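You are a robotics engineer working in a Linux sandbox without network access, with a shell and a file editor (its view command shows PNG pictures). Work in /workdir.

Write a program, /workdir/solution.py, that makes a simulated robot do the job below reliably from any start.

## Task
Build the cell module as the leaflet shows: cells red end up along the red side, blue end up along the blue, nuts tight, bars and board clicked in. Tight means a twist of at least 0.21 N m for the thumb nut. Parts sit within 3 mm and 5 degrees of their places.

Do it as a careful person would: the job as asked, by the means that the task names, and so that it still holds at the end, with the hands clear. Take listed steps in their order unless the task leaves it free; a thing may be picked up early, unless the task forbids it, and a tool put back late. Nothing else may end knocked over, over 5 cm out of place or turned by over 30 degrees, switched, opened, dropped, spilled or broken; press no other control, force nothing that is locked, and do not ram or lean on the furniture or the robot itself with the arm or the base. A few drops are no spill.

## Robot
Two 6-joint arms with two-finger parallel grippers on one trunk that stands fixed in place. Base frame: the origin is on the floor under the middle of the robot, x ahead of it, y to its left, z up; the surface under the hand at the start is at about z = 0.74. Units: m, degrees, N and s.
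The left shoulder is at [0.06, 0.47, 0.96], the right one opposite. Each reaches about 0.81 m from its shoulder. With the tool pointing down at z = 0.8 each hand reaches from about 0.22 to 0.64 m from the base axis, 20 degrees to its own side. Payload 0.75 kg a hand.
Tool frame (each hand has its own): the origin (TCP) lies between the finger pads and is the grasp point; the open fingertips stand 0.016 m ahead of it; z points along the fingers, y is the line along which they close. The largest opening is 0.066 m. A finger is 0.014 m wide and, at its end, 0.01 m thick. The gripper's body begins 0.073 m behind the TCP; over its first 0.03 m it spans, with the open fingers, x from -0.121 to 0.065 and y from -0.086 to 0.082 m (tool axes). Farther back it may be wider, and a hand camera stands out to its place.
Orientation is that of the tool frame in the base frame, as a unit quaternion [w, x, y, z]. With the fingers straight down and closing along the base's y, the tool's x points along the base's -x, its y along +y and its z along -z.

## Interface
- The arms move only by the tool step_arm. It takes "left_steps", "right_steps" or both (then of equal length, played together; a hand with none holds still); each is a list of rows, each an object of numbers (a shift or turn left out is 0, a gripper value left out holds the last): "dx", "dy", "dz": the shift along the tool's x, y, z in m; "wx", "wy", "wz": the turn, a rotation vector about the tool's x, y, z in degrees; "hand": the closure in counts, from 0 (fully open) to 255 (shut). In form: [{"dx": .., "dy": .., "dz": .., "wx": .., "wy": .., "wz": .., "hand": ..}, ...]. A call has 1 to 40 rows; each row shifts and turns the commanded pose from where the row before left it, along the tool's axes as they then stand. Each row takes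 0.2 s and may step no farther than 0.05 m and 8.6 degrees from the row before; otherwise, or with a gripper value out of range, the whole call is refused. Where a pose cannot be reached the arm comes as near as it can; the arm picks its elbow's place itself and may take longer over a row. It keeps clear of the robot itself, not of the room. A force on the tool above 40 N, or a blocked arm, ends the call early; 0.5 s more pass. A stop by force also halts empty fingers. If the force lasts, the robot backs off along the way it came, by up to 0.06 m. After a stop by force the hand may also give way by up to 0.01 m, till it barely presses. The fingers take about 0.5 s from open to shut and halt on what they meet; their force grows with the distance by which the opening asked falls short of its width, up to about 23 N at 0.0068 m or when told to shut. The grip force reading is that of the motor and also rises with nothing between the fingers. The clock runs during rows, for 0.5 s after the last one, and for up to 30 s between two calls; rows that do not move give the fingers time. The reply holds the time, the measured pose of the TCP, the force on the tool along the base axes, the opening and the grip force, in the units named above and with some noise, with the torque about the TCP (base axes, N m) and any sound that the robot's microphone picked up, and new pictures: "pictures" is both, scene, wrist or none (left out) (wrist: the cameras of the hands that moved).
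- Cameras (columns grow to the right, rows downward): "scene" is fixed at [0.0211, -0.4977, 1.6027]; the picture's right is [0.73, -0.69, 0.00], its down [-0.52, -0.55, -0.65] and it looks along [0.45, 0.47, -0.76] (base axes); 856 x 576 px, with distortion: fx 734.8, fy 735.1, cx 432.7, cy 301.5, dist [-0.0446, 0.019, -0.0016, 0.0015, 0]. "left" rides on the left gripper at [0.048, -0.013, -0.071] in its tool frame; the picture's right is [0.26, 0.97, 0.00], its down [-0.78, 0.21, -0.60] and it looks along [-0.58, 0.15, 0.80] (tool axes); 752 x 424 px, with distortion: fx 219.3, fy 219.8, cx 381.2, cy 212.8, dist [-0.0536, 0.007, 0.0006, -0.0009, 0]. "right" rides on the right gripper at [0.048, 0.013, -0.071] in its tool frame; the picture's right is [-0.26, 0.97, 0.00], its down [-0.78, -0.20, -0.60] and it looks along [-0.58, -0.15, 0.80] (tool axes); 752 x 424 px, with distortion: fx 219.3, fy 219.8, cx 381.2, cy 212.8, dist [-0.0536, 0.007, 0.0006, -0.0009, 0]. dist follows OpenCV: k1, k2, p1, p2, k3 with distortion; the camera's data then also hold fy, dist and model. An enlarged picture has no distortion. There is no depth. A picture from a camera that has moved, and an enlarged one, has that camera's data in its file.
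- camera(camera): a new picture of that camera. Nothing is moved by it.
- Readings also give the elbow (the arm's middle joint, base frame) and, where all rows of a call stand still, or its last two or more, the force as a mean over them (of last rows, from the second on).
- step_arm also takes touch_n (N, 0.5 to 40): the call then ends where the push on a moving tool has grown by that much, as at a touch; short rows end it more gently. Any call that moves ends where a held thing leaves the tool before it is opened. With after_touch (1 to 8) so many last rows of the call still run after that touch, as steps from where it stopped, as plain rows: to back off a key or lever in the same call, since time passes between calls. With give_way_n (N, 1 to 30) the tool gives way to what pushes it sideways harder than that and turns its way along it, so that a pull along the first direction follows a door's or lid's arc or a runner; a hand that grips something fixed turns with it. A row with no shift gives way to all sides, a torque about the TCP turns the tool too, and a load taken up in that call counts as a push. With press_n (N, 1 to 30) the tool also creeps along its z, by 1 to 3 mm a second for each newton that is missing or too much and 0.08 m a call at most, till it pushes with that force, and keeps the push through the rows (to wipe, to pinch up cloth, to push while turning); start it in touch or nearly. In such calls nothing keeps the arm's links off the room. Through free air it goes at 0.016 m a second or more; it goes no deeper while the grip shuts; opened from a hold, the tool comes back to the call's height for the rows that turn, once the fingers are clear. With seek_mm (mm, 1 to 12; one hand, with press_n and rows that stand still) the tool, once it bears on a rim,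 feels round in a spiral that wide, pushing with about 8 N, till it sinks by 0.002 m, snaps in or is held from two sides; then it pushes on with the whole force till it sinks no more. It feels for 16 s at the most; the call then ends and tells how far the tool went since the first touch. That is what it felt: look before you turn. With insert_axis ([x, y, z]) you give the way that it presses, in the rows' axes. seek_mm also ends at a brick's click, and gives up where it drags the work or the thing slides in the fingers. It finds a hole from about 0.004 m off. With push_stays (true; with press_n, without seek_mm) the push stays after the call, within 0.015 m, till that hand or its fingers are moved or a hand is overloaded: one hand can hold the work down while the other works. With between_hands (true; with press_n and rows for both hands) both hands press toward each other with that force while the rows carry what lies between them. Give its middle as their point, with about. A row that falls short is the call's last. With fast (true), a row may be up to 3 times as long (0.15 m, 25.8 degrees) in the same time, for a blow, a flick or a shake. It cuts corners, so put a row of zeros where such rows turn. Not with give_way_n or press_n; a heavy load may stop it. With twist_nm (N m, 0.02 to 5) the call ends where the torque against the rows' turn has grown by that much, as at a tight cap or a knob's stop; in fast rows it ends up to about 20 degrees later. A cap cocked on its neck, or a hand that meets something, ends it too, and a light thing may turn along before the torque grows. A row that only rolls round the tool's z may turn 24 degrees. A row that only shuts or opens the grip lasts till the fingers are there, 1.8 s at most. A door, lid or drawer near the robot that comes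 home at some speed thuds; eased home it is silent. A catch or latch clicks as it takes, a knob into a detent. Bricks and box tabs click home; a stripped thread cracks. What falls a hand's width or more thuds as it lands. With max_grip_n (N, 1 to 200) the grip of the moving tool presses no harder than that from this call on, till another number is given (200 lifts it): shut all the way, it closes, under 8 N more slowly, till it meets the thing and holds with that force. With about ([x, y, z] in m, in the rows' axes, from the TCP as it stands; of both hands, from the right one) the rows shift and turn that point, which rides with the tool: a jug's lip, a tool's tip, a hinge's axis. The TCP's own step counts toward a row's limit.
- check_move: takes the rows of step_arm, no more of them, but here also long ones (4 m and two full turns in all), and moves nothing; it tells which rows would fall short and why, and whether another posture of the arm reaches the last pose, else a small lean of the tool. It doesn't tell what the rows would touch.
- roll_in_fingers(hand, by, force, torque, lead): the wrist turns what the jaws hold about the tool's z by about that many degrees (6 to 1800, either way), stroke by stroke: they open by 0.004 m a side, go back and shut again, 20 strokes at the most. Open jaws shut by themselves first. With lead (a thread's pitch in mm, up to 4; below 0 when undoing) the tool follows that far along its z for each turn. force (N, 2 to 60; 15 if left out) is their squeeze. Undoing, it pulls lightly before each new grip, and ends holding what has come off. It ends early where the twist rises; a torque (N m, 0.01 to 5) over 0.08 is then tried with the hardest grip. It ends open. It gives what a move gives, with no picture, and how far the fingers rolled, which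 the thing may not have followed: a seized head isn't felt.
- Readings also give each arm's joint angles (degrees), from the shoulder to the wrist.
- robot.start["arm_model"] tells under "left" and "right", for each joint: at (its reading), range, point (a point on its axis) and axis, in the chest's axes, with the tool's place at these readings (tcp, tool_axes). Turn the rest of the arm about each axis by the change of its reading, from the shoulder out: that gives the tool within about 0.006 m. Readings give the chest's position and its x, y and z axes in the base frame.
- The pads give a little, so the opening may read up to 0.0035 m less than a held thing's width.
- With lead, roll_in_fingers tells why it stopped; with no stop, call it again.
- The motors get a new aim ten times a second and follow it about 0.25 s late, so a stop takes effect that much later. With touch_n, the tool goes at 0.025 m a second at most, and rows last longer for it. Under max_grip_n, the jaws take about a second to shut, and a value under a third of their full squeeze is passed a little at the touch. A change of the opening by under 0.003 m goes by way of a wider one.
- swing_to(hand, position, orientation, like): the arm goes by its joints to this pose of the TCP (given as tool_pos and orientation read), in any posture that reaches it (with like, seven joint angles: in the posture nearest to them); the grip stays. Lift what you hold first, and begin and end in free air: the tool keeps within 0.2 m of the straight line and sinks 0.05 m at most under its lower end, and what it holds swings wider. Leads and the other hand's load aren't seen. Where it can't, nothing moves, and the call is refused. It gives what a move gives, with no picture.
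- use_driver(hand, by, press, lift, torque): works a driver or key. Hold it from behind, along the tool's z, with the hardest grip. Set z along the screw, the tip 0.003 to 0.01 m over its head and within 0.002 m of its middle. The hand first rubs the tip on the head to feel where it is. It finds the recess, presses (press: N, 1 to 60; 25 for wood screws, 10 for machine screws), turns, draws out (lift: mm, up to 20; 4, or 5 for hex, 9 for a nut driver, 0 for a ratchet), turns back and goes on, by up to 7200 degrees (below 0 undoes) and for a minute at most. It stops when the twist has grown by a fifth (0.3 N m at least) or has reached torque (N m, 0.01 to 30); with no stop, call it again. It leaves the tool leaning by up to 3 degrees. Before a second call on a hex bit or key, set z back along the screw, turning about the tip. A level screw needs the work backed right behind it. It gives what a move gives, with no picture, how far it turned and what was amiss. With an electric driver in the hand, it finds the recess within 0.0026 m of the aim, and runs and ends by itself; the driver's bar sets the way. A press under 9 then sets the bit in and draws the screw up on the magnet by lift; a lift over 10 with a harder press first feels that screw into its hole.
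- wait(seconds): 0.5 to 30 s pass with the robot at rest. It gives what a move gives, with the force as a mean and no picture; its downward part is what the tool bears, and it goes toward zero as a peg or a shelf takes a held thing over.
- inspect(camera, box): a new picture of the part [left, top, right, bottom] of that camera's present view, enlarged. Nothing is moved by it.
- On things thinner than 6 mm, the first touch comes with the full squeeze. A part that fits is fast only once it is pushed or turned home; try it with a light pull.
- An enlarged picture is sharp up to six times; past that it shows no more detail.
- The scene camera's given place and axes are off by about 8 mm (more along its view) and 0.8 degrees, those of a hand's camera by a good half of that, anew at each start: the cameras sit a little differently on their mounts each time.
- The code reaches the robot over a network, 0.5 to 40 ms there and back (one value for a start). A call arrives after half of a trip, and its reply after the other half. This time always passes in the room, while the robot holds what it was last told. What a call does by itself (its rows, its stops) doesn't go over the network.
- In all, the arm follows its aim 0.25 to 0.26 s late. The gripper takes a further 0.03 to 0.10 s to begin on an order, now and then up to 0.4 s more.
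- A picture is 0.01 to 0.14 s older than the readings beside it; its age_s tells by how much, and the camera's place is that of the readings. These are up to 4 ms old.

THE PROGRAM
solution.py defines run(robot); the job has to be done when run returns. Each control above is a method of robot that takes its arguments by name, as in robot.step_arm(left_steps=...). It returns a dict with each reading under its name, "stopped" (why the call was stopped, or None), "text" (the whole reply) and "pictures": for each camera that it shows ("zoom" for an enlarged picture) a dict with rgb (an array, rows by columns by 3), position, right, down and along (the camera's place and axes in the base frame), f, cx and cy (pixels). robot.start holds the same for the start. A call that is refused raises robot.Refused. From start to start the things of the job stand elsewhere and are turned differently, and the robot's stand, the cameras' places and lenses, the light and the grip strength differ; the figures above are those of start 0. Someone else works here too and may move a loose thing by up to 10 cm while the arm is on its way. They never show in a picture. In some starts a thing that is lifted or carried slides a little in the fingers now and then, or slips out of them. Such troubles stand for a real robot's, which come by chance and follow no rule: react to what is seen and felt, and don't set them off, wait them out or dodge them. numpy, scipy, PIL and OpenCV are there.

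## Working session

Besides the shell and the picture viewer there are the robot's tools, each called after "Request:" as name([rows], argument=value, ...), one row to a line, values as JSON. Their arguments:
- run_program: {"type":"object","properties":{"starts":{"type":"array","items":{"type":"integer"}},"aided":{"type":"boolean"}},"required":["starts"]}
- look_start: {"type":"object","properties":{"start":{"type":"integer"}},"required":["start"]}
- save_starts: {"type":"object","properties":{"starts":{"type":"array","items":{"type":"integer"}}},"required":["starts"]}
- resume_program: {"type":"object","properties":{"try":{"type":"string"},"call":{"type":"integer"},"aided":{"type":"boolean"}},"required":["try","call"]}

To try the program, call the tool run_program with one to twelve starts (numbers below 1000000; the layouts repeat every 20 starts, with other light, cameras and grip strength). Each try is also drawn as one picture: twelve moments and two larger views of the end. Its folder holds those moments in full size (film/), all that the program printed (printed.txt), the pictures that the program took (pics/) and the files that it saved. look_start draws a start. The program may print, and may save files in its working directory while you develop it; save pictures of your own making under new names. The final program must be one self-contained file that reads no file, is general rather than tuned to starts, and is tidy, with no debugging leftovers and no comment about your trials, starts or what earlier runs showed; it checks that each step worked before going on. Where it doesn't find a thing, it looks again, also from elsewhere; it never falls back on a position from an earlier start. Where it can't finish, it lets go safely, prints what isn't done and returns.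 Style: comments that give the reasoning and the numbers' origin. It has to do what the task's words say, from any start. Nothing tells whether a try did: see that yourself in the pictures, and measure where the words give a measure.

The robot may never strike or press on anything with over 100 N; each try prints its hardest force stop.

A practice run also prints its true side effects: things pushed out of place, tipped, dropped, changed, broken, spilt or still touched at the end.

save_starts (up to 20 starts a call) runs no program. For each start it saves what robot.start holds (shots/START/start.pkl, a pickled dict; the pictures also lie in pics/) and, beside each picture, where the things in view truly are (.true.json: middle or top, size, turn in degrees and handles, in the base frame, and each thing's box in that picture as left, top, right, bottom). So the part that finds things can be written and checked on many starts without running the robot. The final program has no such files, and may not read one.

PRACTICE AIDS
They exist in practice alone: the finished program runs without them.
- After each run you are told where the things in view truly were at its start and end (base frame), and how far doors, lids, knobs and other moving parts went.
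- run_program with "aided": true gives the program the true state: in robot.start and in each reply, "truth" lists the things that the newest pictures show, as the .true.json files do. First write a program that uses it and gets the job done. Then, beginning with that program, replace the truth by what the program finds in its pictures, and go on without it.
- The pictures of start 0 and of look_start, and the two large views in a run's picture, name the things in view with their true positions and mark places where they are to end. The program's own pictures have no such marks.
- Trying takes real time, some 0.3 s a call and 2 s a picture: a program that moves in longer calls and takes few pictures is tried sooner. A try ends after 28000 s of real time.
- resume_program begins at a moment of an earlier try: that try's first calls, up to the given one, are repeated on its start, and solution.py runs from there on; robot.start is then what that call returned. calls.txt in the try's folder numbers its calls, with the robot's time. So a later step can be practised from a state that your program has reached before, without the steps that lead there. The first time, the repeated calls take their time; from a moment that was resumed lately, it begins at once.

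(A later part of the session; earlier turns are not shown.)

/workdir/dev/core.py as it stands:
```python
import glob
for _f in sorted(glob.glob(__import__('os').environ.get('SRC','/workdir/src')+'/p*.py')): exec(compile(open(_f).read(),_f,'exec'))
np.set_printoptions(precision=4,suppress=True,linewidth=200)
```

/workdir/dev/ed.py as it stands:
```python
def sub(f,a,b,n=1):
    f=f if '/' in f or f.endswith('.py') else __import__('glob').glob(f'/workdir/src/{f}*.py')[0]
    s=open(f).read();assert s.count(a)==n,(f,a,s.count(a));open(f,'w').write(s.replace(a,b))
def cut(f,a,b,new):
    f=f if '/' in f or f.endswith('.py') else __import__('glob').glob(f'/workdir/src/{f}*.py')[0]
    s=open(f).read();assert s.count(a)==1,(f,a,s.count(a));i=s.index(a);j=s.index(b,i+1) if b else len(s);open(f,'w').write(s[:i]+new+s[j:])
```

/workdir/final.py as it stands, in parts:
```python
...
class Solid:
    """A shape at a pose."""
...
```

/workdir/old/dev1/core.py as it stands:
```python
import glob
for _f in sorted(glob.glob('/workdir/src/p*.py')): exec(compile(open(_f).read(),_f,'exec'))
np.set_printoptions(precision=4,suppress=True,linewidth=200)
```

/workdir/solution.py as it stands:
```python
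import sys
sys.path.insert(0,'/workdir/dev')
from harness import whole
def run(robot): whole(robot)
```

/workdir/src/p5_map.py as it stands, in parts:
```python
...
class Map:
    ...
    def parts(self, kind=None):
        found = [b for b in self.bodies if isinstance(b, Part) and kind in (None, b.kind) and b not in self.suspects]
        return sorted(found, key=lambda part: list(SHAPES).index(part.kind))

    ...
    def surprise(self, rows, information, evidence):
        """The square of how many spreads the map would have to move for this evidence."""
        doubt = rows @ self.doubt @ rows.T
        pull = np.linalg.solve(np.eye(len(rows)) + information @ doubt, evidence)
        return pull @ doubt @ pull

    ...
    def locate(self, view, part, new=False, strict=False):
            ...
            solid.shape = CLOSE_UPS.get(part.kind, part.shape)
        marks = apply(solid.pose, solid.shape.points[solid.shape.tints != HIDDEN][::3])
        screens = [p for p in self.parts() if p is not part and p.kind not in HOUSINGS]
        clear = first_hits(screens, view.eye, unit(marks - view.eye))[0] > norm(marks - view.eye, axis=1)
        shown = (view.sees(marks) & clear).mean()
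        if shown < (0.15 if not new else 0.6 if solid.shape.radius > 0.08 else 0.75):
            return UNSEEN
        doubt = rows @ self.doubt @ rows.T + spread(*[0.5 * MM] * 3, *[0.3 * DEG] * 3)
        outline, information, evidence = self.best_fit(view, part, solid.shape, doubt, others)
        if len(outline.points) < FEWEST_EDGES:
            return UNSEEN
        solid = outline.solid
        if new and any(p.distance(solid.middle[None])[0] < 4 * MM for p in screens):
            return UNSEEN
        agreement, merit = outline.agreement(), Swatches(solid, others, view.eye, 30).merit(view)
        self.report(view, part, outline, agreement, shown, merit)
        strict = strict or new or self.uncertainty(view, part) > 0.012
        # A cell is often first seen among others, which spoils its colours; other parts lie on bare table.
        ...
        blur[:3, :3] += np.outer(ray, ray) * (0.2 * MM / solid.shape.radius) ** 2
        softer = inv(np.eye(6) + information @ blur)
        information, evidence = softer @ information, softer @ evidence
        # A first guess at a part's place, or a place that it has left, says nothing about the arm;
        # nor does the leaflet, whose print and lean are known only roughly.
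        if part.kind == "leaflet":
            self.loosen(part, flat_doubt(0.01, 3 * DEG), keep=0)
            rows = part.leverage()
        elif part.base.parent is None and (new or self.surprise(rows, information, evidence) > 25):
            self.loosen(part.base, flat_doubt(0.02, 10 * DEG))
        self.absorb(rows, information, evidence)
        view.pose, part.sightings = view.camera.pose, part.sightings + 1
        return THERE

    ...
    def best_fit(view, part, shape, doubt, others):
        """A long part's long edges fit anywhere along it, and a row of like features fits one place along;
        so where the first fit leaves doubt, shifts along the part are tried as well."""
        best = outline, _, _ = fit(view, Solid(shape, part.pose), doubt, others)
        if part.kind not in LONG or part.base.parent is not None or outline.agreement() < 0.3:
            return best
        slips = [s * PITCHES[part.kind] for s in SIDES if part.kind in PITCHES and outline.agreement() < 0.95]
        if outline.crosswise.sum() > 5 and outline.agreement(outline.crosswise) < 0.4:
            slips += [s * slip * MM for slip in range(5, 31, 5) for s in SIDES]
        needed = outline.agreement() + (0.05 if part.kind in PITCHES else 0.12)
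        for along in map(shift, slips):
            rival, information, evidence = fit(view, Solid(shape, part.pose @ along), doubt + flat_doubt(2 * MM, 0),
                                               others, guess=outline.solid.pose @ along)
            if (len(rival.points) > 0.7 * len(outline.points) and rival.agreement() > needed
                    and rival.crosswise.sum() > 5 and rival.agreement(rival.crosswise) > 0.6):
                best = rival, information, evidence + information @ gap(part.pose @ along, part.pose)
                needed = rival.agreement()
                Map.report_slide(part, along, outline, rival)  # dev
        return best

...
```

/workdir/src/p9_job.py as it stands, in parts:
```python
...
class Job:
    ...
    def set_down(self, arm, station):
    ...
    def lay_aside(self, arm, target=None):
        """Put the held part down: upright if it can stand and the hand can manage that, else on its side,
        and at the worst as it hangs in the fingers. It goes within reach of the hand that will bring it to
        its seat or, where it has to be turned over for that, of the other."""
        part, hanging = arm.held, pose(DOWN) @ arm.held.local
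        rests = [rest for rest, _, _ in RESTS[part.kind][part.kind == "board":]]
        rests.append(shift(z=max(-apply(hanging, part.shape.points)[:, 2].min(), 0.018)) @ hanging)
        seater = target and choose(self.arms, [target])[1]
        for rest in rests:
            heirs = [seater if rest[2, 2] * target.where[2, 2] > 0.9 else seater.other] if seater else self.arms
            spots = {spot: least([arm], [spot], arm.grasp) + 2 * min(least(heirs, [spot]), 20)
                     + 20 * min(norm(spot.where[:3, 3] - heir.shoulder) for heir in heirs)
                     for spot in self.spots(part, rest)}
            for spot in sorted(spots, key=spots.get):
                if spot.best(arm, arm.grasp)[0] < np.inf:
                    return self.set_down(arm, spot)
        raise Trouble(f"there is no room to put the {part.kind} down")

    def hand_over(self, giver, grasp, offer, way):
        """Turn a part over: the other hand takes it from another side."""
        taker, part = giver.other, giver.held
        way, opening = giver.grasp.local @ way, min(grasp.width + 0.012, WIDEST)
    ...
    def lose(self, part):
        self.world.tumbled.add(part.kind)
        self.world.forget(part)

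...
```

```bash
cd /workdir && cat dev/build.py dev/harness.py; cat dev/S dev/W dev/L
```

```text
"""concatenate src/p*.py without the dev hooks -> /workdir/final.py (copy to solution.py to use)"""
import glob,re,sys
text=''.join(open(f).read() for f in sorted(glob.glob('/workdir/src/p*.py')))
hooks='note|show|mark|report|report_bare|step_note'
text=re.sub(r'\n    def (%s)\(self.*\):\n        pass\n'%hooks,'',text)
text=re.sub(r'(?m)^ +(self|self\.world|arm)\.(%s)\(.*\)\n'%hooks,'',text)
text=re.sub(r'(?m)^ +self\.misfit = .*\n','',text)
text=re.sub(r'(?m)^ +part\.score = .*\n','',text)
text=re.sub(r'(?m)^.*# dev\n','',text)
compile(text,'final','exec')
open('/workdir/final.py','w').write(text)
print(len(text.split('\n')),'lines; long:',[i+1 for i,l in enumerate(text.split('\n')) if len(l)>120])
print([l for l in text.split('\n') if re.search(r'\.(%s)\(|def (%s)\('%(hooks,hooks),l)])
"""dev-only: logging robot, overlays, checkpoints"""
import sys,time,pickle,os,traceback,re
sys.path.insert(0,'/workdir/dev')
os.environ['OMP_NUM_THREADS']=os.environ['OPENBLAS_NUM_THREADS']='1'
import core
from core import *
LOG=None
def fmt(x):
    if isinstance(x,np.ndarray) and x.shape==(6,): return '[%.1f %.1f %.1f|%.1f %.1f %.1f]'%tuple(x*[1e3,1e3,1e3,57.3,57.3,57.3])
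    if isinstance(x,np.ndarray) and x.shape==(3,): return '(%.1f %.1f %.1f)'%tuple(x*1e3)
    if isinstance(x,float): return '%.4g'%x
    if isinstance(x,str) and 'clock' in x: return short(x)
    return str(x)
def short(t): return ' / '.join(l for l in t.split('\n') if l.strip() and not re.match(r'(left_|right_|chest|clock|(left|right) joints allow)',l))[:400]
def log(*a): print(*map(fmt,a),file=LOG,flush=True)
class Spy:
    def __init__(s,r,n=0): s.r=r;s.start=r.start;s.Refused=r.Refused;s.n=n;s.clock=0
    def __getattr__(s,name):
        f=getattr(s.r,name)
        def g(**k):
            s.n+=1;r=f(**k);s.clock=r.get('clock',s.clock)
            if name=='inspect' and 'heard' in r['text']: log('  !#%d'%s.n,'inspect',re.findall('heard.*',r['text']))
            if name not in('inspect',):
                side=k.get('hand') or ('left' if 'left_steps' in k else 'right')
                o={a:b for a,b in k.items() if not a.endswith('_steps') and a not in('position','orientation','like','insert_axis','hand')}
                t=short(r['text'])
                print('  #%d t=%.0f'%(s.n,s.clock),name,side[0],len(k.get(side+'_steps',[])),o or '',r[side+'_tool_pos'],'F',r[side+'_ft_force'],'w',r[side+'_grip_width'],t,file=CALLS,flush=True)
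                if 'heard' in t or r['stopped']: log('  !#%d'%s.n,t)
            return r
        return g
M=[];R=[]
def marks(o):
    if not len(o.points) or not hasattr(o,'weights'): return np.zeros((0,3))
    m=o.misses()[0];return np.c_[o.view.project(apply(o.solid.pose,o.points)),np.where(o.weights>0,np.where(abs(m)<1.5,0,1),2)]
def report(self,view,part,o,ag,shown,me):
    new=getattr(part,'score',0)
    if part is not None: part.score=0
    if not new or ag>.7: M.append(marks(o))
    if part is not None and (new and ag>.7 or not new and (ag<.7 or me<.5 or part.parent is not None and not isinstance(part.parent,Part))): R.append('%s%s=%.2f/%.2f/%.1f'%('+'*bool(new),part.kind,ag,me,shown))
Map.report=report
Map.report_slide=lambda p,b,o,r:log("   SLIDE#%d"%SPY[0].n,p.kind,b[0,3]*1e3,"%.2f->%.2f"%(o.agreement(),r.agreement()),len(o.points),len(r.points))
G=[]
def tilt_yaw(w): return 't%.0f y%.0f'%(np.degrees(np.arccos(np.clip(w[2,2],-1,1))),np.degrees(yaw_of(w)))
Map.report_guess=lambda *a:G.append(a)
def report_ranked(kind,n):
    if G: log("   ranked#%d"%SPY[0].n,kind,'x%d'%n,*['%.2f%s'%(g[0],'RS'[g[2]])+fmt(apply(g[1],SHAPES[kind].middle))+tilt_yaw(g[1]) for g in sorted(G,key=first,reverse=True)[:4 if n>1 else 2]])
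    G.clear()
Map.report_ranked=report_ranked
Map.report_bare=lambda s,*a:log("   bare",*a)
_study=Map.study;SPY=[None]
def show(view):
    im=view.rgb.copy();im[view.free==0]=im[view.free==0]//4*3+(20,0,0)
    for m in M:
        for x,y,c in m: cv2.circle(im,(int(x*16),int(y*16)),11,[(0,255,0),(255,255,0),(255,0,255)][int(c)],-1,cv2.LINE_AA,4)
    cv2.putText(im,str(SPY[0].n),(5,20),0,.7,(0,255,255),2)
    cv2.imwrite('o%04d.jpg'%SPY[0].n,im[...,::-1],[1,88])
def study(self,view,*a,**k):
    before=self.parts();r=_study(self,view,*a,**k);show(view)
    gone=[p.kind for p in before if p not in self.parts()]
    if R or gone: log('   look#%d'%SPY[0].n,list(self.verdicts.values()).count(THERE),*R,('GONE',gone) if gone else '')
    M.clear();R.clear();return r
def jshow(self,view): show(view);log('   look#%d'%SPY[0].n,*R);M.clear();R.clear()
Job.show=jshow
_view_of=Limb.view_of;JOB=[None]
def view_of(self,picture):
    if JOB[0]: dump((JOB[0],self.side,picture),'s%04d.pkl'%SPY[0].n)
    return _view_of(self,picture)
Limb.view_of=view_of
Map.study=study
Job.note=lambda self,*a:log('%d t=%.0f'%(SPY[0].n,SPY[0].clock),*a)
def step_note(self,goal):
    m=getattr(JOB[0],'misfit',None)
    if m: print('      goal %.1f'%(goal*1e3),fmt(m()),file=CALLS,flush=True)
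Arm.step_note=step_note
class P(pickle.Pickler):
    def persistent_id(s,o):
        if isinstance(o,Spy): return 'robot'
        if isinstance(o,Shape): return ('shape',[k for k in SHAPES if SHAPES[k] is o][0])
        if isinstance(o,Grasp): return ('grasp',o.kind,grasps(o.kind).index(o))
class U(pickle.Unpickler):
    def persistent_load(s,i): return SPY[0] if i=='robot' else SHAPES[i[1]] if i[0]=='shape' else grasps(i[1])[i[2]]
def dump(o,f):
    job=JOB[0];job.misfit=None;t=job.world.templates;job.world.templates={}
    for a in job.arms: a.reply={k:v for k,v in a.reply.items() if k!='pictures'}
    P(open(f,'wb')).dump(o);job.world.templates=t
def checkpoint(job): dump(job,'ck%04d.pkl'%SPY[0].n);log('CHECKPOINT',SPY[0].n)
Job.mark=lambda self:checkpoint(self)
def whole(robot,resume=None):
    job=begin(robot,resume)
    if resume: Job.survey=lambda self:None
    for stage in (job.build,functools.partial(job.persist,job.put_away)):
        try: stage()
        except Trouble as t: log('STOPPED',t);print('Stopped',t)
        except Exception: log(traceback.format_exc());print('CRASH')
    log('END',job.to_do,job.snaps(),'cpu %.0f'%time.process_time());print('left',job.to_do)
def begin(robot,resume=None):
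    global LOG,CALLS
    LOG=open('log.txt','w');CALLS=open('spy.txt','w');SPY[0]=Spy(robot)
    if resume:
        SPY[0].n=int(re.search(r'ck(\d+)',resume).group(1));JOB[0]=U(open('/workdir/runs/'+resume,'rb')).load()
    else: JOB[0]=Job(SPY[0])
    return JOB[0]
_load=U.load
def load(s):
    o=_load(s);job=o[0] if isinstance(o,tuple) else o
    job.world.__dict__.setdefault('tumbled',set());job.world.__dict__.setdefault('lost',[])
    for b in job.world.bodies: b.__dict__.setdefault('sightings',3)
    return o
U.load=load
#!/bin/bash
# summary of a run: troubles, sounds, end
for d in /workdir/runs/$1_start*; do echo "== $(basename $d)"; grep -E "TROUBLE|STOPPED|END|Error|searched|pop|crack|thud|drawn" $d/log.txt | cut -c1-${2:-150} | head -${3:-14}; done
#!/bin/bash
# W RUN START FROM TO [width]
awk -v a=$3 -v b=$4 '{ if ($2 ~ /^t=/) n=$1; else if (match($1,/#[0-9]+/)) n=substr($1,RSTART+1)+0; if (n>=a && n<=b && $1!="CHECKPOINT") print }' /workdir/runs/$1_start$2/log.txt | cut -c1-${5:-170}
#!/bin/bash
cat /workdir/runs/$1_start$2/log.txt | grep -v CHECKP | awk '{ if ($3 ~ /^-?[0-9]/ && NF==4) printf "%s:%.2f ", $3,$4; else print }' | cut -c1-${3:-1200}
```

```bash
cd /workdir && dev/W 028 211 1 75 200; sed -n 18,50p runs/028_start211/spy.txt | cut -c1-220
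```

```text
   SLIDE#5 strip -13.33 0.83->1.00 190 172
   look#5 0 +holder=1.00/0.97/1.0 +rack=0.92/0.91/1.0 +strip=1.00/0.94/0.9 +board=0.90/0.97/1.0 +nut=0.88/0.96/1.0 +nut=0.85/0.97/1.0 +cell=1.00/0.96/1.0 +cell=0.97/0.80/1.0 +cell=1.00/0.95/1.0 +cell=
   look#7 7 +leaflet=0.93/0.89/1.0 
   look#9 3 nut=0.41/0.40/0.7 +red bar=1.00/1.00/1.0 +blue bar=1.00/0.99/1.0 
   look#11 4 +top=0.97/0.97/1.0 
   look#18 10 +cell=0.97/0.93/1.0 +cell=0.98/0.92/1.0 
   look#20 11 cell=1.00/0.49/0.5 
   look#22 1 cell=0.19/0.52/1.0 
   look#24 3 +cell=0.92/0.90/1.0 
   look#28 12 cell=0.94/0.41/1.0 
28 t=78 fetch strip left 32 cost 10.94 (565.2 6.3 762.0)
   SLIDE#31 strip 13.33 0.79->0.98 133 120
   SLIDE#33 strip -13.33 0.52->0.75 87 61
   look#33 0 leaflet=0.00/0.15/0.7 strip=0.00/0.67/0.9 stand=0.00/0.42/0.4 +leaflet=0.84/0.66/0.8 +leaflet=0.81/0.66/0.7 +strip=0.75/0.82/0.9 ('GONE', ['strip'])
33 t=90 TROUBLE the strip was no longer where it had been seen
34 t=94 fetch strip left 40 cost 11.58 (635.4 38.0 763.0)
   look#37 1 leaflet=0.10/0.28/0.8 stand=0.00/0.65/0.3 nut=0.24/0.65/1.0 +nut=0.86/0.88/1.0 ('GONE', ['nut'])
   SLIDE#39 strip -13.33 0.84->0.98 111 118
   look#39 2 leaflet=0.29/0.41/0.4 
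  !#42 stops so far: 1, the hardest at 40 N / stopped in row 3 (left hand): the force on the tool passed its limit at 40 N (the readings are from after the stop); the commanded pose is now the measure
42 t=105 TROUBLE the left arm was stopped: stopped in row 3 (left hand): the force on the tool passed its limit at 40 N (the readings are from after the stop); the commanded pose is now the measured o
43 t=108 fetch strip left 40 cost 12.77 (644.1 33.6 763.3)
   look#46 2 leaflet=0.25/0.43/0.9 stand=0.43/0.85/0.4 +leaflet=0.87/0.84/0.7 ('GONE', ['leaflet'])
   look#48 3 stand=0.00/0.76/0.2 
52 t=120 took strip [-0.8 -0.5 0.3|0.1 -0.5 0.2] 0.0243
   look#54 1 strip=0.98/0.94/0.9 
54 t=122 deliver left 40 inf 12.31
   look#58 12 strip=1.00/1.02/0.9 cell=0.56/0.71/0.6 cell=0.69/0.84/0.4 
   bare 1 242
68 t=145 fetch strip left -16 cost 3.488 (553.3 327.4 762.0)
  #30 t=88 step_arm l 4  [0.561, -0.0023, 0.8805] F [22.8, -22.3, -3.1] w 0.0658 
  #32 t=90 step_arm l 8  [0.5574, 0.0001, 0.8298] F [3.1, -2.4, 4.8] w 0.0379 
  #34 t=94 step_arm l 8  [0.5611, -0.003, 0.9596] F [-17.9, 17.8, -4.6] w 0.0379 
  #35 t=96 step_arm l 3  [0.634, 0.0366, 0.9588] F [-19.6, 17.2, -2.1] w 0.0656 
  #36 t=98 step_arm l 4  [0.63, 0.0308, 0.8941] F [9.9, -7.2, 2.4] w 0.0656 
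  #38 t=101 step_arm l 8  [0.6257, 0.0324, 0.8321] F [3.0, -2.6, 3.9] w 0.0379 
  #40 t=103 step_arm l 5  [0.6386, 0.0258, 0.8105] F [-26.5, 23.1, 8.5] w 0.0379 
  #41 t=104 step_arm l 3  [0.6361, 0.0292, 0.7858] F [-5.3, 2.9, 2.8] w 0.0379 
  #42 t=105 step_arm l 3  [0.6395, 0.0272, 0.8056] F [10.5, -8.5, 0.3] w 0.0379 stops so far: 1, the hardest at 40 N / stopped in row 3 (left hand): the force on the tool passed its limit at 40 N (the readings are from a
  #43 t=108 step_arm l 10  [0.6404, 0.0264, 0.9731] F [-19.9, 16.3, -2.6] w 0.0379 stops so far: 1, the hardest at 40 N
  #44 t=111 step_arm l 2  [0.6221, 0.0384, 0.9596] F [15.7, -12.5, -1.5] w 0.0661 stops so far: 1, the hardest at 40 N
  #45 t=112 step_arm l 4  [0.6206, 0.0363, 0.9022] F [12.1, -11.0, 1.4] w 0.0661 stops so far: 1, the hardest at 40 N
  #47 t=115 step_arm l 8  [0.6204, 0.0354, 0.8352] F [1.9, -2.7, 4.4] w 0.0381 stops so far: 1, the hardest at 40 N
  #49 t=117 step_arm l 5  [0.619, 0.0373, 0.8028] F [-8.3, 6.4, 4.5] w 0.0381 stops so far: 1, the hardest at 40 N
  #50 t=118 step_arm l 3  [0.6216, 0.036, 0.7985] F [-5.1, 5.4, 5.1] w 0.0381 stops so far: 1, the hardest at 40 N
  #51 t=120 step_arm l 3  [0.6192, 0.0391, 0.7911] F [-5.6, 5.5, 4.0] w 0.0381 stops so far: 1, the hardest at 40 N
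  #52 t=120 step_arm l 1  [0.6197, 0.0391, 0.7901] F [10.6, -10.0, 3.2] w 0.0243 stops so far: 1, the hardest at 40 N
  #53 t=122 step_arm l 5  [0.6175, 0.0413, 0.8058] F [6.6, -6.5, -10.3] w 0.0243 stops so far: 1, the hardest at 40 N
  #55 t=126 step_arm l 10  [0.6204, 0.0404, 0.9572] F [-21.9, 18.6, -5.0] w 0.0243 stops so far: 1, the hardest at 40 N
  #56 t=133 step_arm l 28  [0.5433, 0.3551, 0.9537] F [16.2, -0.6, -5.0] w 0.0243 stops so far: 1, the hardest at 40 N
  #57 t=134 step_arm l 6  [0.5416, 0.3602, 0.8609] F [2.1, 1.5, 3.7] w 0.0243 stops so far: 1, the hardest at 40 N
  #59 t=138 step_arm l 8  [0.5428, 0.3554, 0.7862] F [-10.5, 0.3, 4.0] w 0.0243 stops so far: 1, the hardest at 40 N
  #60 t=138 step_arm l 1  [0.5439, 0.3566, 0.7858] F [2.5, -0.1, 2.5] w 0.0243 stops so far: 1, the hardest at 40 N
  #61 t=139 step_arm l 1  [0.5422, 0.3577, 0.7803] F [-1.0, -1.4, 2.8] w 0.0243 stops so far: 1, the hardest at 40 N
  #62 t=140 step_arm l 1  [0.5424, 0.3577, 0.7798] F [-6.2, 0.0, 7.5] w 0.0243 stops so far: 1, the hardest at 40 N
  #63 t=141 step_arm l 1  [0.5434, 0.358, 0.7793] F [-8.8, 2.2, 11.2] w 0.0243 stops so far: 1, the hardest at 40 N
  #64 t=141 step_arm l 1  [0.5439, 0.358, 0.7794] F [-1.2, -1.5, 2.5] w 0.0243 stops so far: 1, the hardest at 40 N
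  #65 t=142 step_arm l 1  [0.5443, 0.3568, 0.7808] F [-6.4, -0.1, 0.8] w 0.0243 stops so far: 1, the hardest at 40 N
  #66 t=143 step_arm l 1  [0.5457, 0.3563, 0.7821] F [-8.5, 1.2, 1.1] w 0.0303 stops so far: 1, the hardest at 40 N
  #67 t=145 step_arm l 6  [0.5479, 0.3538, 0.8202] F [0.3, 0.5, -9.1] w 0.0303 stops so far: 1, the hardest at 40 N
  #69 t=148 step_arm l 9  [0.5496, 0.3517, 0.9531] F [0.9, -1.7, -8.1] w 0.0303 stops so far: 1, the hardest at 40 N
  #70 t=153 step_arm l 21  [0.5646, 0.3201, 0.9545] F [-21.3, 8.5, -5.2] w 0.0663 stops so far: 1, the hardest at 40 N
  #71 t=154 step_arm l 4  [0.5668, 0.3163, 0.8899] F [2.1, -2.5, 5.2] w 0.0663 stops so far: 1, the hardest at 40 N
```

```bash
cd /workdir && cat src/p8_plan.py src/p6_eye.py
```

```text
# ---------------------------------------------------------------- choosing how to hold a part

# The pads press hardest midway between the TCP and the fingertips.
PINCH = np.array([FINGER_X / 2, 0, 8 * MM])

FLIP = pose(rx(np.pi), (0, 0, CELL_LENGTH))
# From this far back the taker sees the whole of a part that it is offered.
STANDOFF = 0.07
# The deck that carries the arms, with 10 mm to spare, as far as check_move lets a hand come to it.
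TRUNK = Solid(Shape([(BLACK, 100, 165, -620, 620, 700, 860)]), np.eye(4))
# What a stop on the table adds to a route's cost.
DETOUR = 3


def hold(width, reach, closing=0, side=0, cost=0):
    """A way to hold a part, in mm and degrees: its width there, the point down to which the fingertips
    reach, the turn of the line of closing from the part's y, and the turn about the part's x from above
    to the side from which the hand comes."""
    return width * MM, pose(rx(side * DEG) @ rz(closing * DEG), np.multiply(reach, MM)), cost


# Fingers that close along a bar have its back under them when they press it in.
BAR_HOLDS = [hold(12.8, (0, 0, 12.2), a, cost=1.5 * np.cos(a * DEG) ** 2) for a in range(0, 180, 30)]
# The later holds of each kind are for a part that has fallen over, and leave room for the other hand.
HOLDS = {
    "cell": [hold(21, (0, 0, 48)), hold(21, (0, 0, 22), side=180)],
    "strip": [hold(25, (0, 0, 22)), hold(25, (18, 0, 24), cost=6), hold(25, (36, 0, 22), cost=np.inf),
              hold(44, (12, 6, 22), side=90)],
    # Held across its ridge, the top hides the whole module from the camera.
    "top": [hold(13.6, (0, 0, 20), cost=3), hold(50, (0, 0, 16), 90)],
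    "nut": [hold(30.4, (0, 0, 6.5)), hold(30.4, (0, 0, 16), side=180)],
    "red bar": BAR_HOLDS + [hold(10.4, (30, 5, 5.2), side=90)],
    "blue bar": BAR_HOLDS + [hold(10.4, (30, 5, 5.2), side=90)],
    "board": [hold(7.4, (0, 0, 18)), hold(40, (0, 0, 18), 90), hold(40, (0, 3, 8), 90, side=90)],
    # These hold nothing: the fingertips bear on a part from above to press it home.
    "bar's back": [hold(26, (0, 0, 10.3), a, cost=abs(a - 90) / 30) for a in (60, 90, 120)] + [hold(0, (0, 0, 30.6), cost=3)],
    "board's edge": [hold(14, (0, 0, 35.3), 90), hold(0, (0, 0, 35.3), cost=1)],
    "point": [hold(0, (0, 0, 0))],
}


def alike(kind):
    """The turns about its upright axis that leave a part looking the same."""
    return [pose(rz(a * DEG)) for a in range(0, 360, {"top": 360, "cell": 10, "nut": 10, "point": 10}.get(kind, 180))]


@functools.cache
def hand_shape(opening_mm):
    """The gripper in boxes, from the task's figures and the finger wedges in the pictures."""
    x, half = FINGER_X / MM, opening_mm / 2
    rail, camera, mount = (-30, 34, -86, 86, -160, -73), (34, 68, -28, 28, -95, -62), (-125, -30, -36, 36, -160, -85)
    knuckles = (x - 22, x + 28, -half - 36, half + 36, -73, -28)
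    boxes = [(BLACK, *box) for box in (rail, camera, mount, knuckles)]
    for s in SIDES:
        boxes += [(BLACK, x - 8.5, x + 7.5, s * half, s * (half + 10), -8, 16),
                  (BLACK, x - 14, x + 14, s * half, s * (half + 18), -28, -8)]
    return Shape(boxes)


def clearance(solid, obstacles, enough=0.015):
    """The least distance of a solid from the table and the obstacles, up to enough."""
    points = apply(solid.pose, solid.shape.points)
    least = enough
    for other in obstacles:
        near = points[norm(points - other.middle, axis=1) < other.shape.radius + least]
        if len(near) or norm(other.middle - solid.middle) < solid.shape.radius:
            least = min(least, other.distance(near).min(initial=least),
                        solid.distance(apply(other.pose, other.shape.skin)).min())
        if least == 0:
            break
    return least


class Grasp:
    """The tool's pose in a part's frame for one hold, tilted about the line of closing to reach farther."""

    def __init__(self, kind, width, frame, cost, tilt):
        self.kind, self.width, self.tilt, self.axes = kind, width, tilt, frame[:3, :3]
        axes = frame[:3, :3] @ ry(-tilt * DEG) @ DOWN
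        # The fingertip's lower corner, 8 mm ahead of the pinch and 7 mm beside it, sets the height.
        self.pinch = apply(frame, (8 * abs(np.cos(tilt * DEG)) + 7 * abs(np.sin(tilt * DEG))) * MM * UP)
        # A nut is held on the wrist's axis, about which it will be turned.
        self.local = pose(axes, self.pinch - axes @ (PINCH * (kind != "nut", 1, 1)))
        self.cost = min((tilt / (22 if tilt > 0 else 14)) ** 2, 6 + abs(tilt) / 50) + 0.5 * (tilt != 0)
        # A part held far from its middle may droop.
        self.cost += (frame[0, 3] / 0.014) ** 2
        # At its seat a part goes in best from straight above, and a nut in no other way.
        self.seating = np.inf if tilt and kind == "nut" else cost + (tilt / 20) ** 2

    def skews(self):
        """Costs and turns by which the jaws may meet the part askew; they square it up as they shut."""
        yield 0, np.eye(4)
        leans = {"strip": (0, -10, 10), "board": (0,)}.get(self.kind, ())
        for yaw, lean in itertools.product((0, -7, 7, -14, 14, -21, 21), leans):
            if yaw or lean:
                about = pose(self.axes, self.pinch)
                askew = about @ pose(rz(yaw * DEG) @ rx(lean * DEG)) @ inv(about)
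                yield 1 + (yaw / (13 if self.kind == "strip" else 5)) ** 2 + (lean / 5) ** 2, askew

    def opening(self, tool, where, picking):
        """How wide the jaws open to take the part, with more room if askew, or to let it go."""
        askew = 0 if self.kind in ROUND else norm(np.cross(tool[:3, 1], where[:3, :3] @ self.local[:3, 1]))
        return min(self.width + (13 * MM + 0.05 * askew if picking else 5.5 * MM), WIDEST)


@functools.cache
def grasps(kind):
    tilts = [0, 8, 16, 24, 32, 40, 46, 52, 58, -8, -16, -24, -32] + [74, 90, -90] * (kind in ROUND)
    return [Grasp(kind, width, frame @ pose(rz(half)), cost, tilt) for width, frame, cost in HOLDS[kind]
            for half in (0, np.pi)[:1 + (kind not in ROUND)] for tilt in tilts]


@functools.cache
def approaches(kind, picking):
    """For each grasp of a kind, the tool's poses in the part's frame, with what each costs."""
    ways = [[(cost, same @ skew @ grasp.local) for same in alike(kind) for cost, skew in grasp.skews()
             if picking or not cost] for grasp in grasps(kind)]
    return np.array([[cost for cost, _ in row] for row in ways]), np.array([[m for _, m in row] for row in ways])


class Station:
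    """A pose at which a part is taken or left, and how well each arm and grasp can do that there."""

    def __init__(self, kind, where, obstacles, rise=0.03, picking=False, seating=False):
        self.kind, self.where, self.obstacles, self.rise, self.picking = kind, where, obstacles, rise, picking
        self.extra, local = approaches(kind, picking)
        if seating:
            self.extra = self.extra + [[grasp.seating] for grasp in grasps(kind)]
        self.nominal, self.tools, self.strains, self.found = where @ local, {}, {}, {}

    def costs(self, arm):
        """The cost of each grasp and way, as far as the arm's joints go. A held part counts as it lies."""
        if arm not in self.strains:
            tools = self.tools[arm] = self.nominal.copy()
            if arm.held and arm.held.kind == self.kind:
                tools[grasps(self.kind).index(arm.grasp)] @= inv(arm.held.local @ arm.grasp.local)
            down, strains = tools[..., 2, 2] < -0.5, np.full(self.extra.shape, np.inf)
            strains[down] = np.maximum(arm.strain(tools[down]), arm.strain(shift(z=self.rise) @ tools[down]))
            self.strains[arm] = self.extra + strains
        return self.strains[arm]

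    def bounds(self, arm):
        """The least that each grasp can cost here, or what it does cost where that has been worked out."""
        return np.array([self.found.get((arm, grasp), [bound])[0]
                         for grasp, bound in zip(grasps(self.kind), self.costs(arm).min(1))])

    def best(self, arm, grasp):
        """Cost and tool pose of the best way with this grasp, with the room round the hand counted in."""
        if (arm, grasp) not in self.found:
            g, best = grasps(self.kind).index(grasp), (np.inf, None)
            for k in np.argsort(self.costs(arm)[g]):
                cost, tool = self.costs(arm)[g, k], self.tools[arm][g, k]
                if cost >= best[0]:
                    break
                hand = Solid(hand_shape(round(grasp.opening(tool, self.where, self.picking) / MM)), tool)
                # The table's height is known better than the parts' places, so its room counts double.
                over = apply(tool, hand.shape.points)[:, 2].min() - TABLE
                room = min(clearance(hand, self.obstacles + [TRUNK]), 2 * over + 2 * MM)
                cost += 2 * (1 - room / 0.015) ** 2 + 8 * max(1 - room / (3 * MM), 0)
                if room > 0.5 * MM and cost < best[0]:
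                    best = (cost, tool)
            self.found[arm, grasp] = best
        return self.found[arm, grasp]


def choices(arms, stations, only):
    """Each arm and grasp (or only one grasp) with the least that it can cost to serve all these stations."""
    return [(grasp.cost + bound, arm, grasp) for arm in arms
            for grasp, bound in zip(grasps(stations[0].kind), sum(station.bounds(arm) for station in stations))
            if only in (None, grasp)]


def least(arms, stations, only=None):
    return min(choice[0] for choice in choices(arms, stations, only))


def choose(arms, stations, only=None):
    """Cost, arm and grasp of the best way to serve all these stations with one grasp."""
    best = (np.inf, None, None)
    for bound, arm, grasp in sorted(choices(arms, stations, only), key=first):
        if bound >= best[0]:
            break
        cost = grasp.cost + sum(station.best(arm, grasp)[0] for station in stations)
        if cost < best[0]:
            best = (cost, arm, grasp)
    return best


def best_stop(arms, before, spots, target, only):
    """Cost, arm, grasp and spot of the best way for these arms from the stations before to one of the
    spots, and for either arm from there to the target with a new grasp."""
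    anyone, best = [arms[0], arms[0].other], (np.inf, None, None, None)
    listed = [(least(arms, [*before, spot], only) + least(anyone, [spot, target]), spot) for spot in spots]
    for bound, spot in sorted(listed, key=first)[:40]:
        if bound + DETOUR < best[0] - 1:
            cost, arm, grasp = choose(arms, [*before, spot], only)
            best = min(best, (cost + choose(anyone, [spot, target])[0] + DETOUR, arm, grasp, spot), key=first)
    return best


@functools.cache
def passes(giving, taking):
    """The taker's tool poses, in the giver's tool frame, in which both hands fit on one part."""
    giver = [Solid(hand_shape(round(giving.width / MM) + spare), np.eye(4)) for spare in (0, 8)]
    taker = hand_shape(round(taking.width / MM) + 12)
    tools = [inv(giving.local) @ same @ taking.local for same in alike(giving.kind)[::1 + (giving.kind in ROUND)]]
    return [tool for tool in tools if norm(apply(tool, PINCH) - PINCH) > 0.02 or abs(tool[1, 1]) < 0.3
            if all(clearance(Solid(taker, tool @ shift(z=-back)), giver) > 3 * MM for back in (0, 0.03))]


def meeting(giver, grasp):
    """Cost, giver's tool pose and taker's pose relative to it for passing a part above the module:
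    each hand comes from its own side, and the taker's camera looks down past the giver's fingers."""
    side, best = giver.outward, (np.inf, None, None)
    ways = np.array([hand_pose((0, 0, 0), -side * azimuth * DEG, tilt * DEG, roll * DEG)
                     for azimuth in range(50, 131, 20) for tilt in range(30, 121, 15) for roll in range(0, 360, 30)])
    gives = np.concatenate([shift(x, y * side, TABLE + z) @ ways
                            for x in (0.32, 0.38, 0.44) for y in (-0.03, 0.03, 0.09) for z in (0.28, 0.34)])
    giving = np.where(lowest(gives) > TABLE + 0.15, giver.strain(gives), np.inf)
    gives, giving = gives[giving < 2], giving[giving < 2]
    for way in passes(giver.grasp, grasp):
        takes = gives @ way
        costs = giving + np.maximum(giver.other.strain(takes), giver.other.strain(takes @ shift(z=-STANDOFF)))
        costs += way[1, 0] ** 2 + 1 - takes[:, 2, 0]
        costs[(lowest(takes) < TABLE + 0.15) | (side * takes[:, 1, 2] < 0.3)] = np.inf
        best = min(best, (costs.min(), gives[costs.argmin()], way), key=first)
    return best


# ---------------------------------------------------------------- an arm as the map knows it

def pose_in(reply, side):
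    return pose(Rotation.from_quat(np.roll(reply[side + "_orientation"], -1)).as_matrix(), reply[side + "_tool_pos"])


def camera_in(picture):
    axes = np.array([picture[k] for k in ("right", "down", "along")]).T
    return pose(Rotation.from_matrix(axes).as_matrix(), picture["position"])


class Limb:
    """Where an arm's tool and camera truly are, and what its camera shows."""

    # What the arm's model leaves unexplained; it changes as the posture does.
    SLACK = spread(*[0.6 * MM] * 3, *[0.15 * DEG] * 3)

    def __init__(self, start, world, side):
        self.world, self.side, self.other, self.offering = world, side, None, False
        self.shoulder = np.add(start["chest position"], start["arm_model"][side]["point"][1])
        self.outward = np.sign(self.shoulder[1])
        self.chain = world.add(Chain(self.shoulder), Chain.DOUBT)
        self.tool = world.add(Body(self.chain, np.eye(4)), self.SLACK)
        self.mount = inv(pose_in(start, side)) @ camera_in(start["pictures"][side])
        self.camera = world.add(Body(self.tool, self.mount), spread(*[4 * MM] * 3, *[0.4 * DEG] * 3))
        self.opening, self.wood = start[side + "_grip_width"], np.array([190, 172, 145], np.float32)
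        self.follow(pose_in(start, side))

    def follow(self, reading):
        """Take over a tool pose as the motors read it."""
        q = angles(shift(*-self.shoulder) @ reading)
        keep = 0.95 * np.exp(-norm(q - self.chain.q) / 0.8)
        self.chain.place(q)
        self.tool.local = nudged(np.eye(4), keep * gap(self.tool.local, np.eye(4)))
        self.world.loosen(self.tool, (1 - keep ** 2) * self.SLACK, keep)

    def view_of(self, picture):
        """A picture of this hand's camera, placed by the readings that came with it."""
        self.follow(camera_in(picture) @ inv(self.mount))
        view = View(picture, self.camera)
        self.hide_hands(view)
        self.wood = view.balance(self.wood)
        return view

    def hide_hands(self, view):
        view.free[:] = 1
        # The fingers are black, and lie so near the lens that their hulls cover much more than they do.
        dark = cv2.morphologyEx(np.uint8((view.rgb < 0.42 * self.wood).all(2)), cv2.MORPH_OPEN, np.ones((5, 5)))
        for hull in finger_hulls(self.opening, 2 * MM):
            view.mask(apply(self.tool.pose, hull), cv2.dilate(dark, np.ones((9, 9))) > 0)
        # A hand that offers a cell lies behind it, and is as dull in colour as the room.
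        if self.other.offering:
            view.backdrop = [Solid(BACKDROP, view.pose @ shift(z=view.depth(self.other.tool.pose[:3, 3]) + 0.05))]
        for hull in finger_hulls(self.other.opening, 2 * MM) + [HAND_BODY] * (not self.other.offering):
            corners = apply(self.other.tool.pose, hull)
            if view.depth(corners).min() > 0.01:
                view.mask(corners)

    def find_mount(self, view):
        """Learn how the camera sits on the hand from where it sees the open fingertips."""
        view.free[:] = 1
        rows = self.world.between(self.tool, self.camera)
        doubt = rows @ self.world.doubt @ rows.T
        solid = Solid(None, self.tool.pose)
        outline, information, evidence = fit(view, solid, doubt, [], FingerOutline)
        self.world.report(view, None, outline, outline.agreement(), 1, 1)
        if outline.agreement() > 0.6:
            softer = inv(np.eye(6) + information @ spread(*[0.4 * MM] * 3, *[2 * DEG] * 3))
            self.world.absorb(rows, softer @ information, softer @ evidence)
            view.pose = self.camera.pose
        self.hide_hands(view)
```

```bash
cd /workdir && cat > /tmp/e.py <<'EOF'
from ed import *
sub('p5','''        outline, information, evidence = self.best_fit(view, part, solid.shape, doubt, others)
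''','''        outline, information, evidence, shifted = self.best_fit(view, part, solid.shape, doubt, others)
''')
sub('p5','''(new or self.surprise(rows, information, evidence) > 25):''','''(new or shifted or self.surprise(rows, information, evidence) > 25):''')
sub('p5','''        so where the first fit leaves doubt, shifts along the part are tried as well."""
        best = outline, _, _ = fit(view, Solid(shape, part.pose), doubt, others)
''','''        so where the first fit leaves doubt, shifts along the part are tried as well. Also tells if one won."""
        best = outline, *_ = *fit(view, Solid(shape, part.pose), doubt, others), False
''')
sub('p5','''evidence + information @ gap(part.pose @ along, part.pose)
''','''evidence + information @ gap(part.pose @ along, part.pose), True
''')
sub('p9','''                if spot.best(arm, arm.grasp)[0] < np.inf:
                    return self.set_down(arm, spot)
        raise''','''                if spot.best(arm, arm.grasp)[0] < np.inf:
                    self.set_down(arm, spot)
                    # Let go as it hung, it will have toppled.
                    if rest is rests[-1] and part in self.world.parts():
                        self.lose(part)
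                    return
        raise''')
EOF
PYTHONPATH=dev python /tmp/e.py && grep -n "best_fit" -r src dev/*.py | head; cd dev && time CHECK=1 timeout 550 python mock.py 0 2>&1 | tail -8
```

```text
src/p5_map.py:198:        outline, information, evidence, shifted = self.best_fit(view, part, solid.shape, doubt, others)
src/p5_map.py:232:    def best_fit(view, part, shape, doubt, others):
0 31s rows 440s low 2.7 let_go:cell  st:>l-8 ce:>r16 ce:>l16 ce:>l8 ce:>l0 ce:>l0H>r0 ce:>l0H>r0 ce:>l0H>r0 ce:>r16H>l0 to:>r0 nu:>r0 nu:>r0 re:>r0 bl:>r0 bo:>r0
real	0m31.693s
user	0m31.751s
sys	0m0.105s
```

```bash
cd /workdir && cp -r src old/src_029
```

```text
(no output)
```

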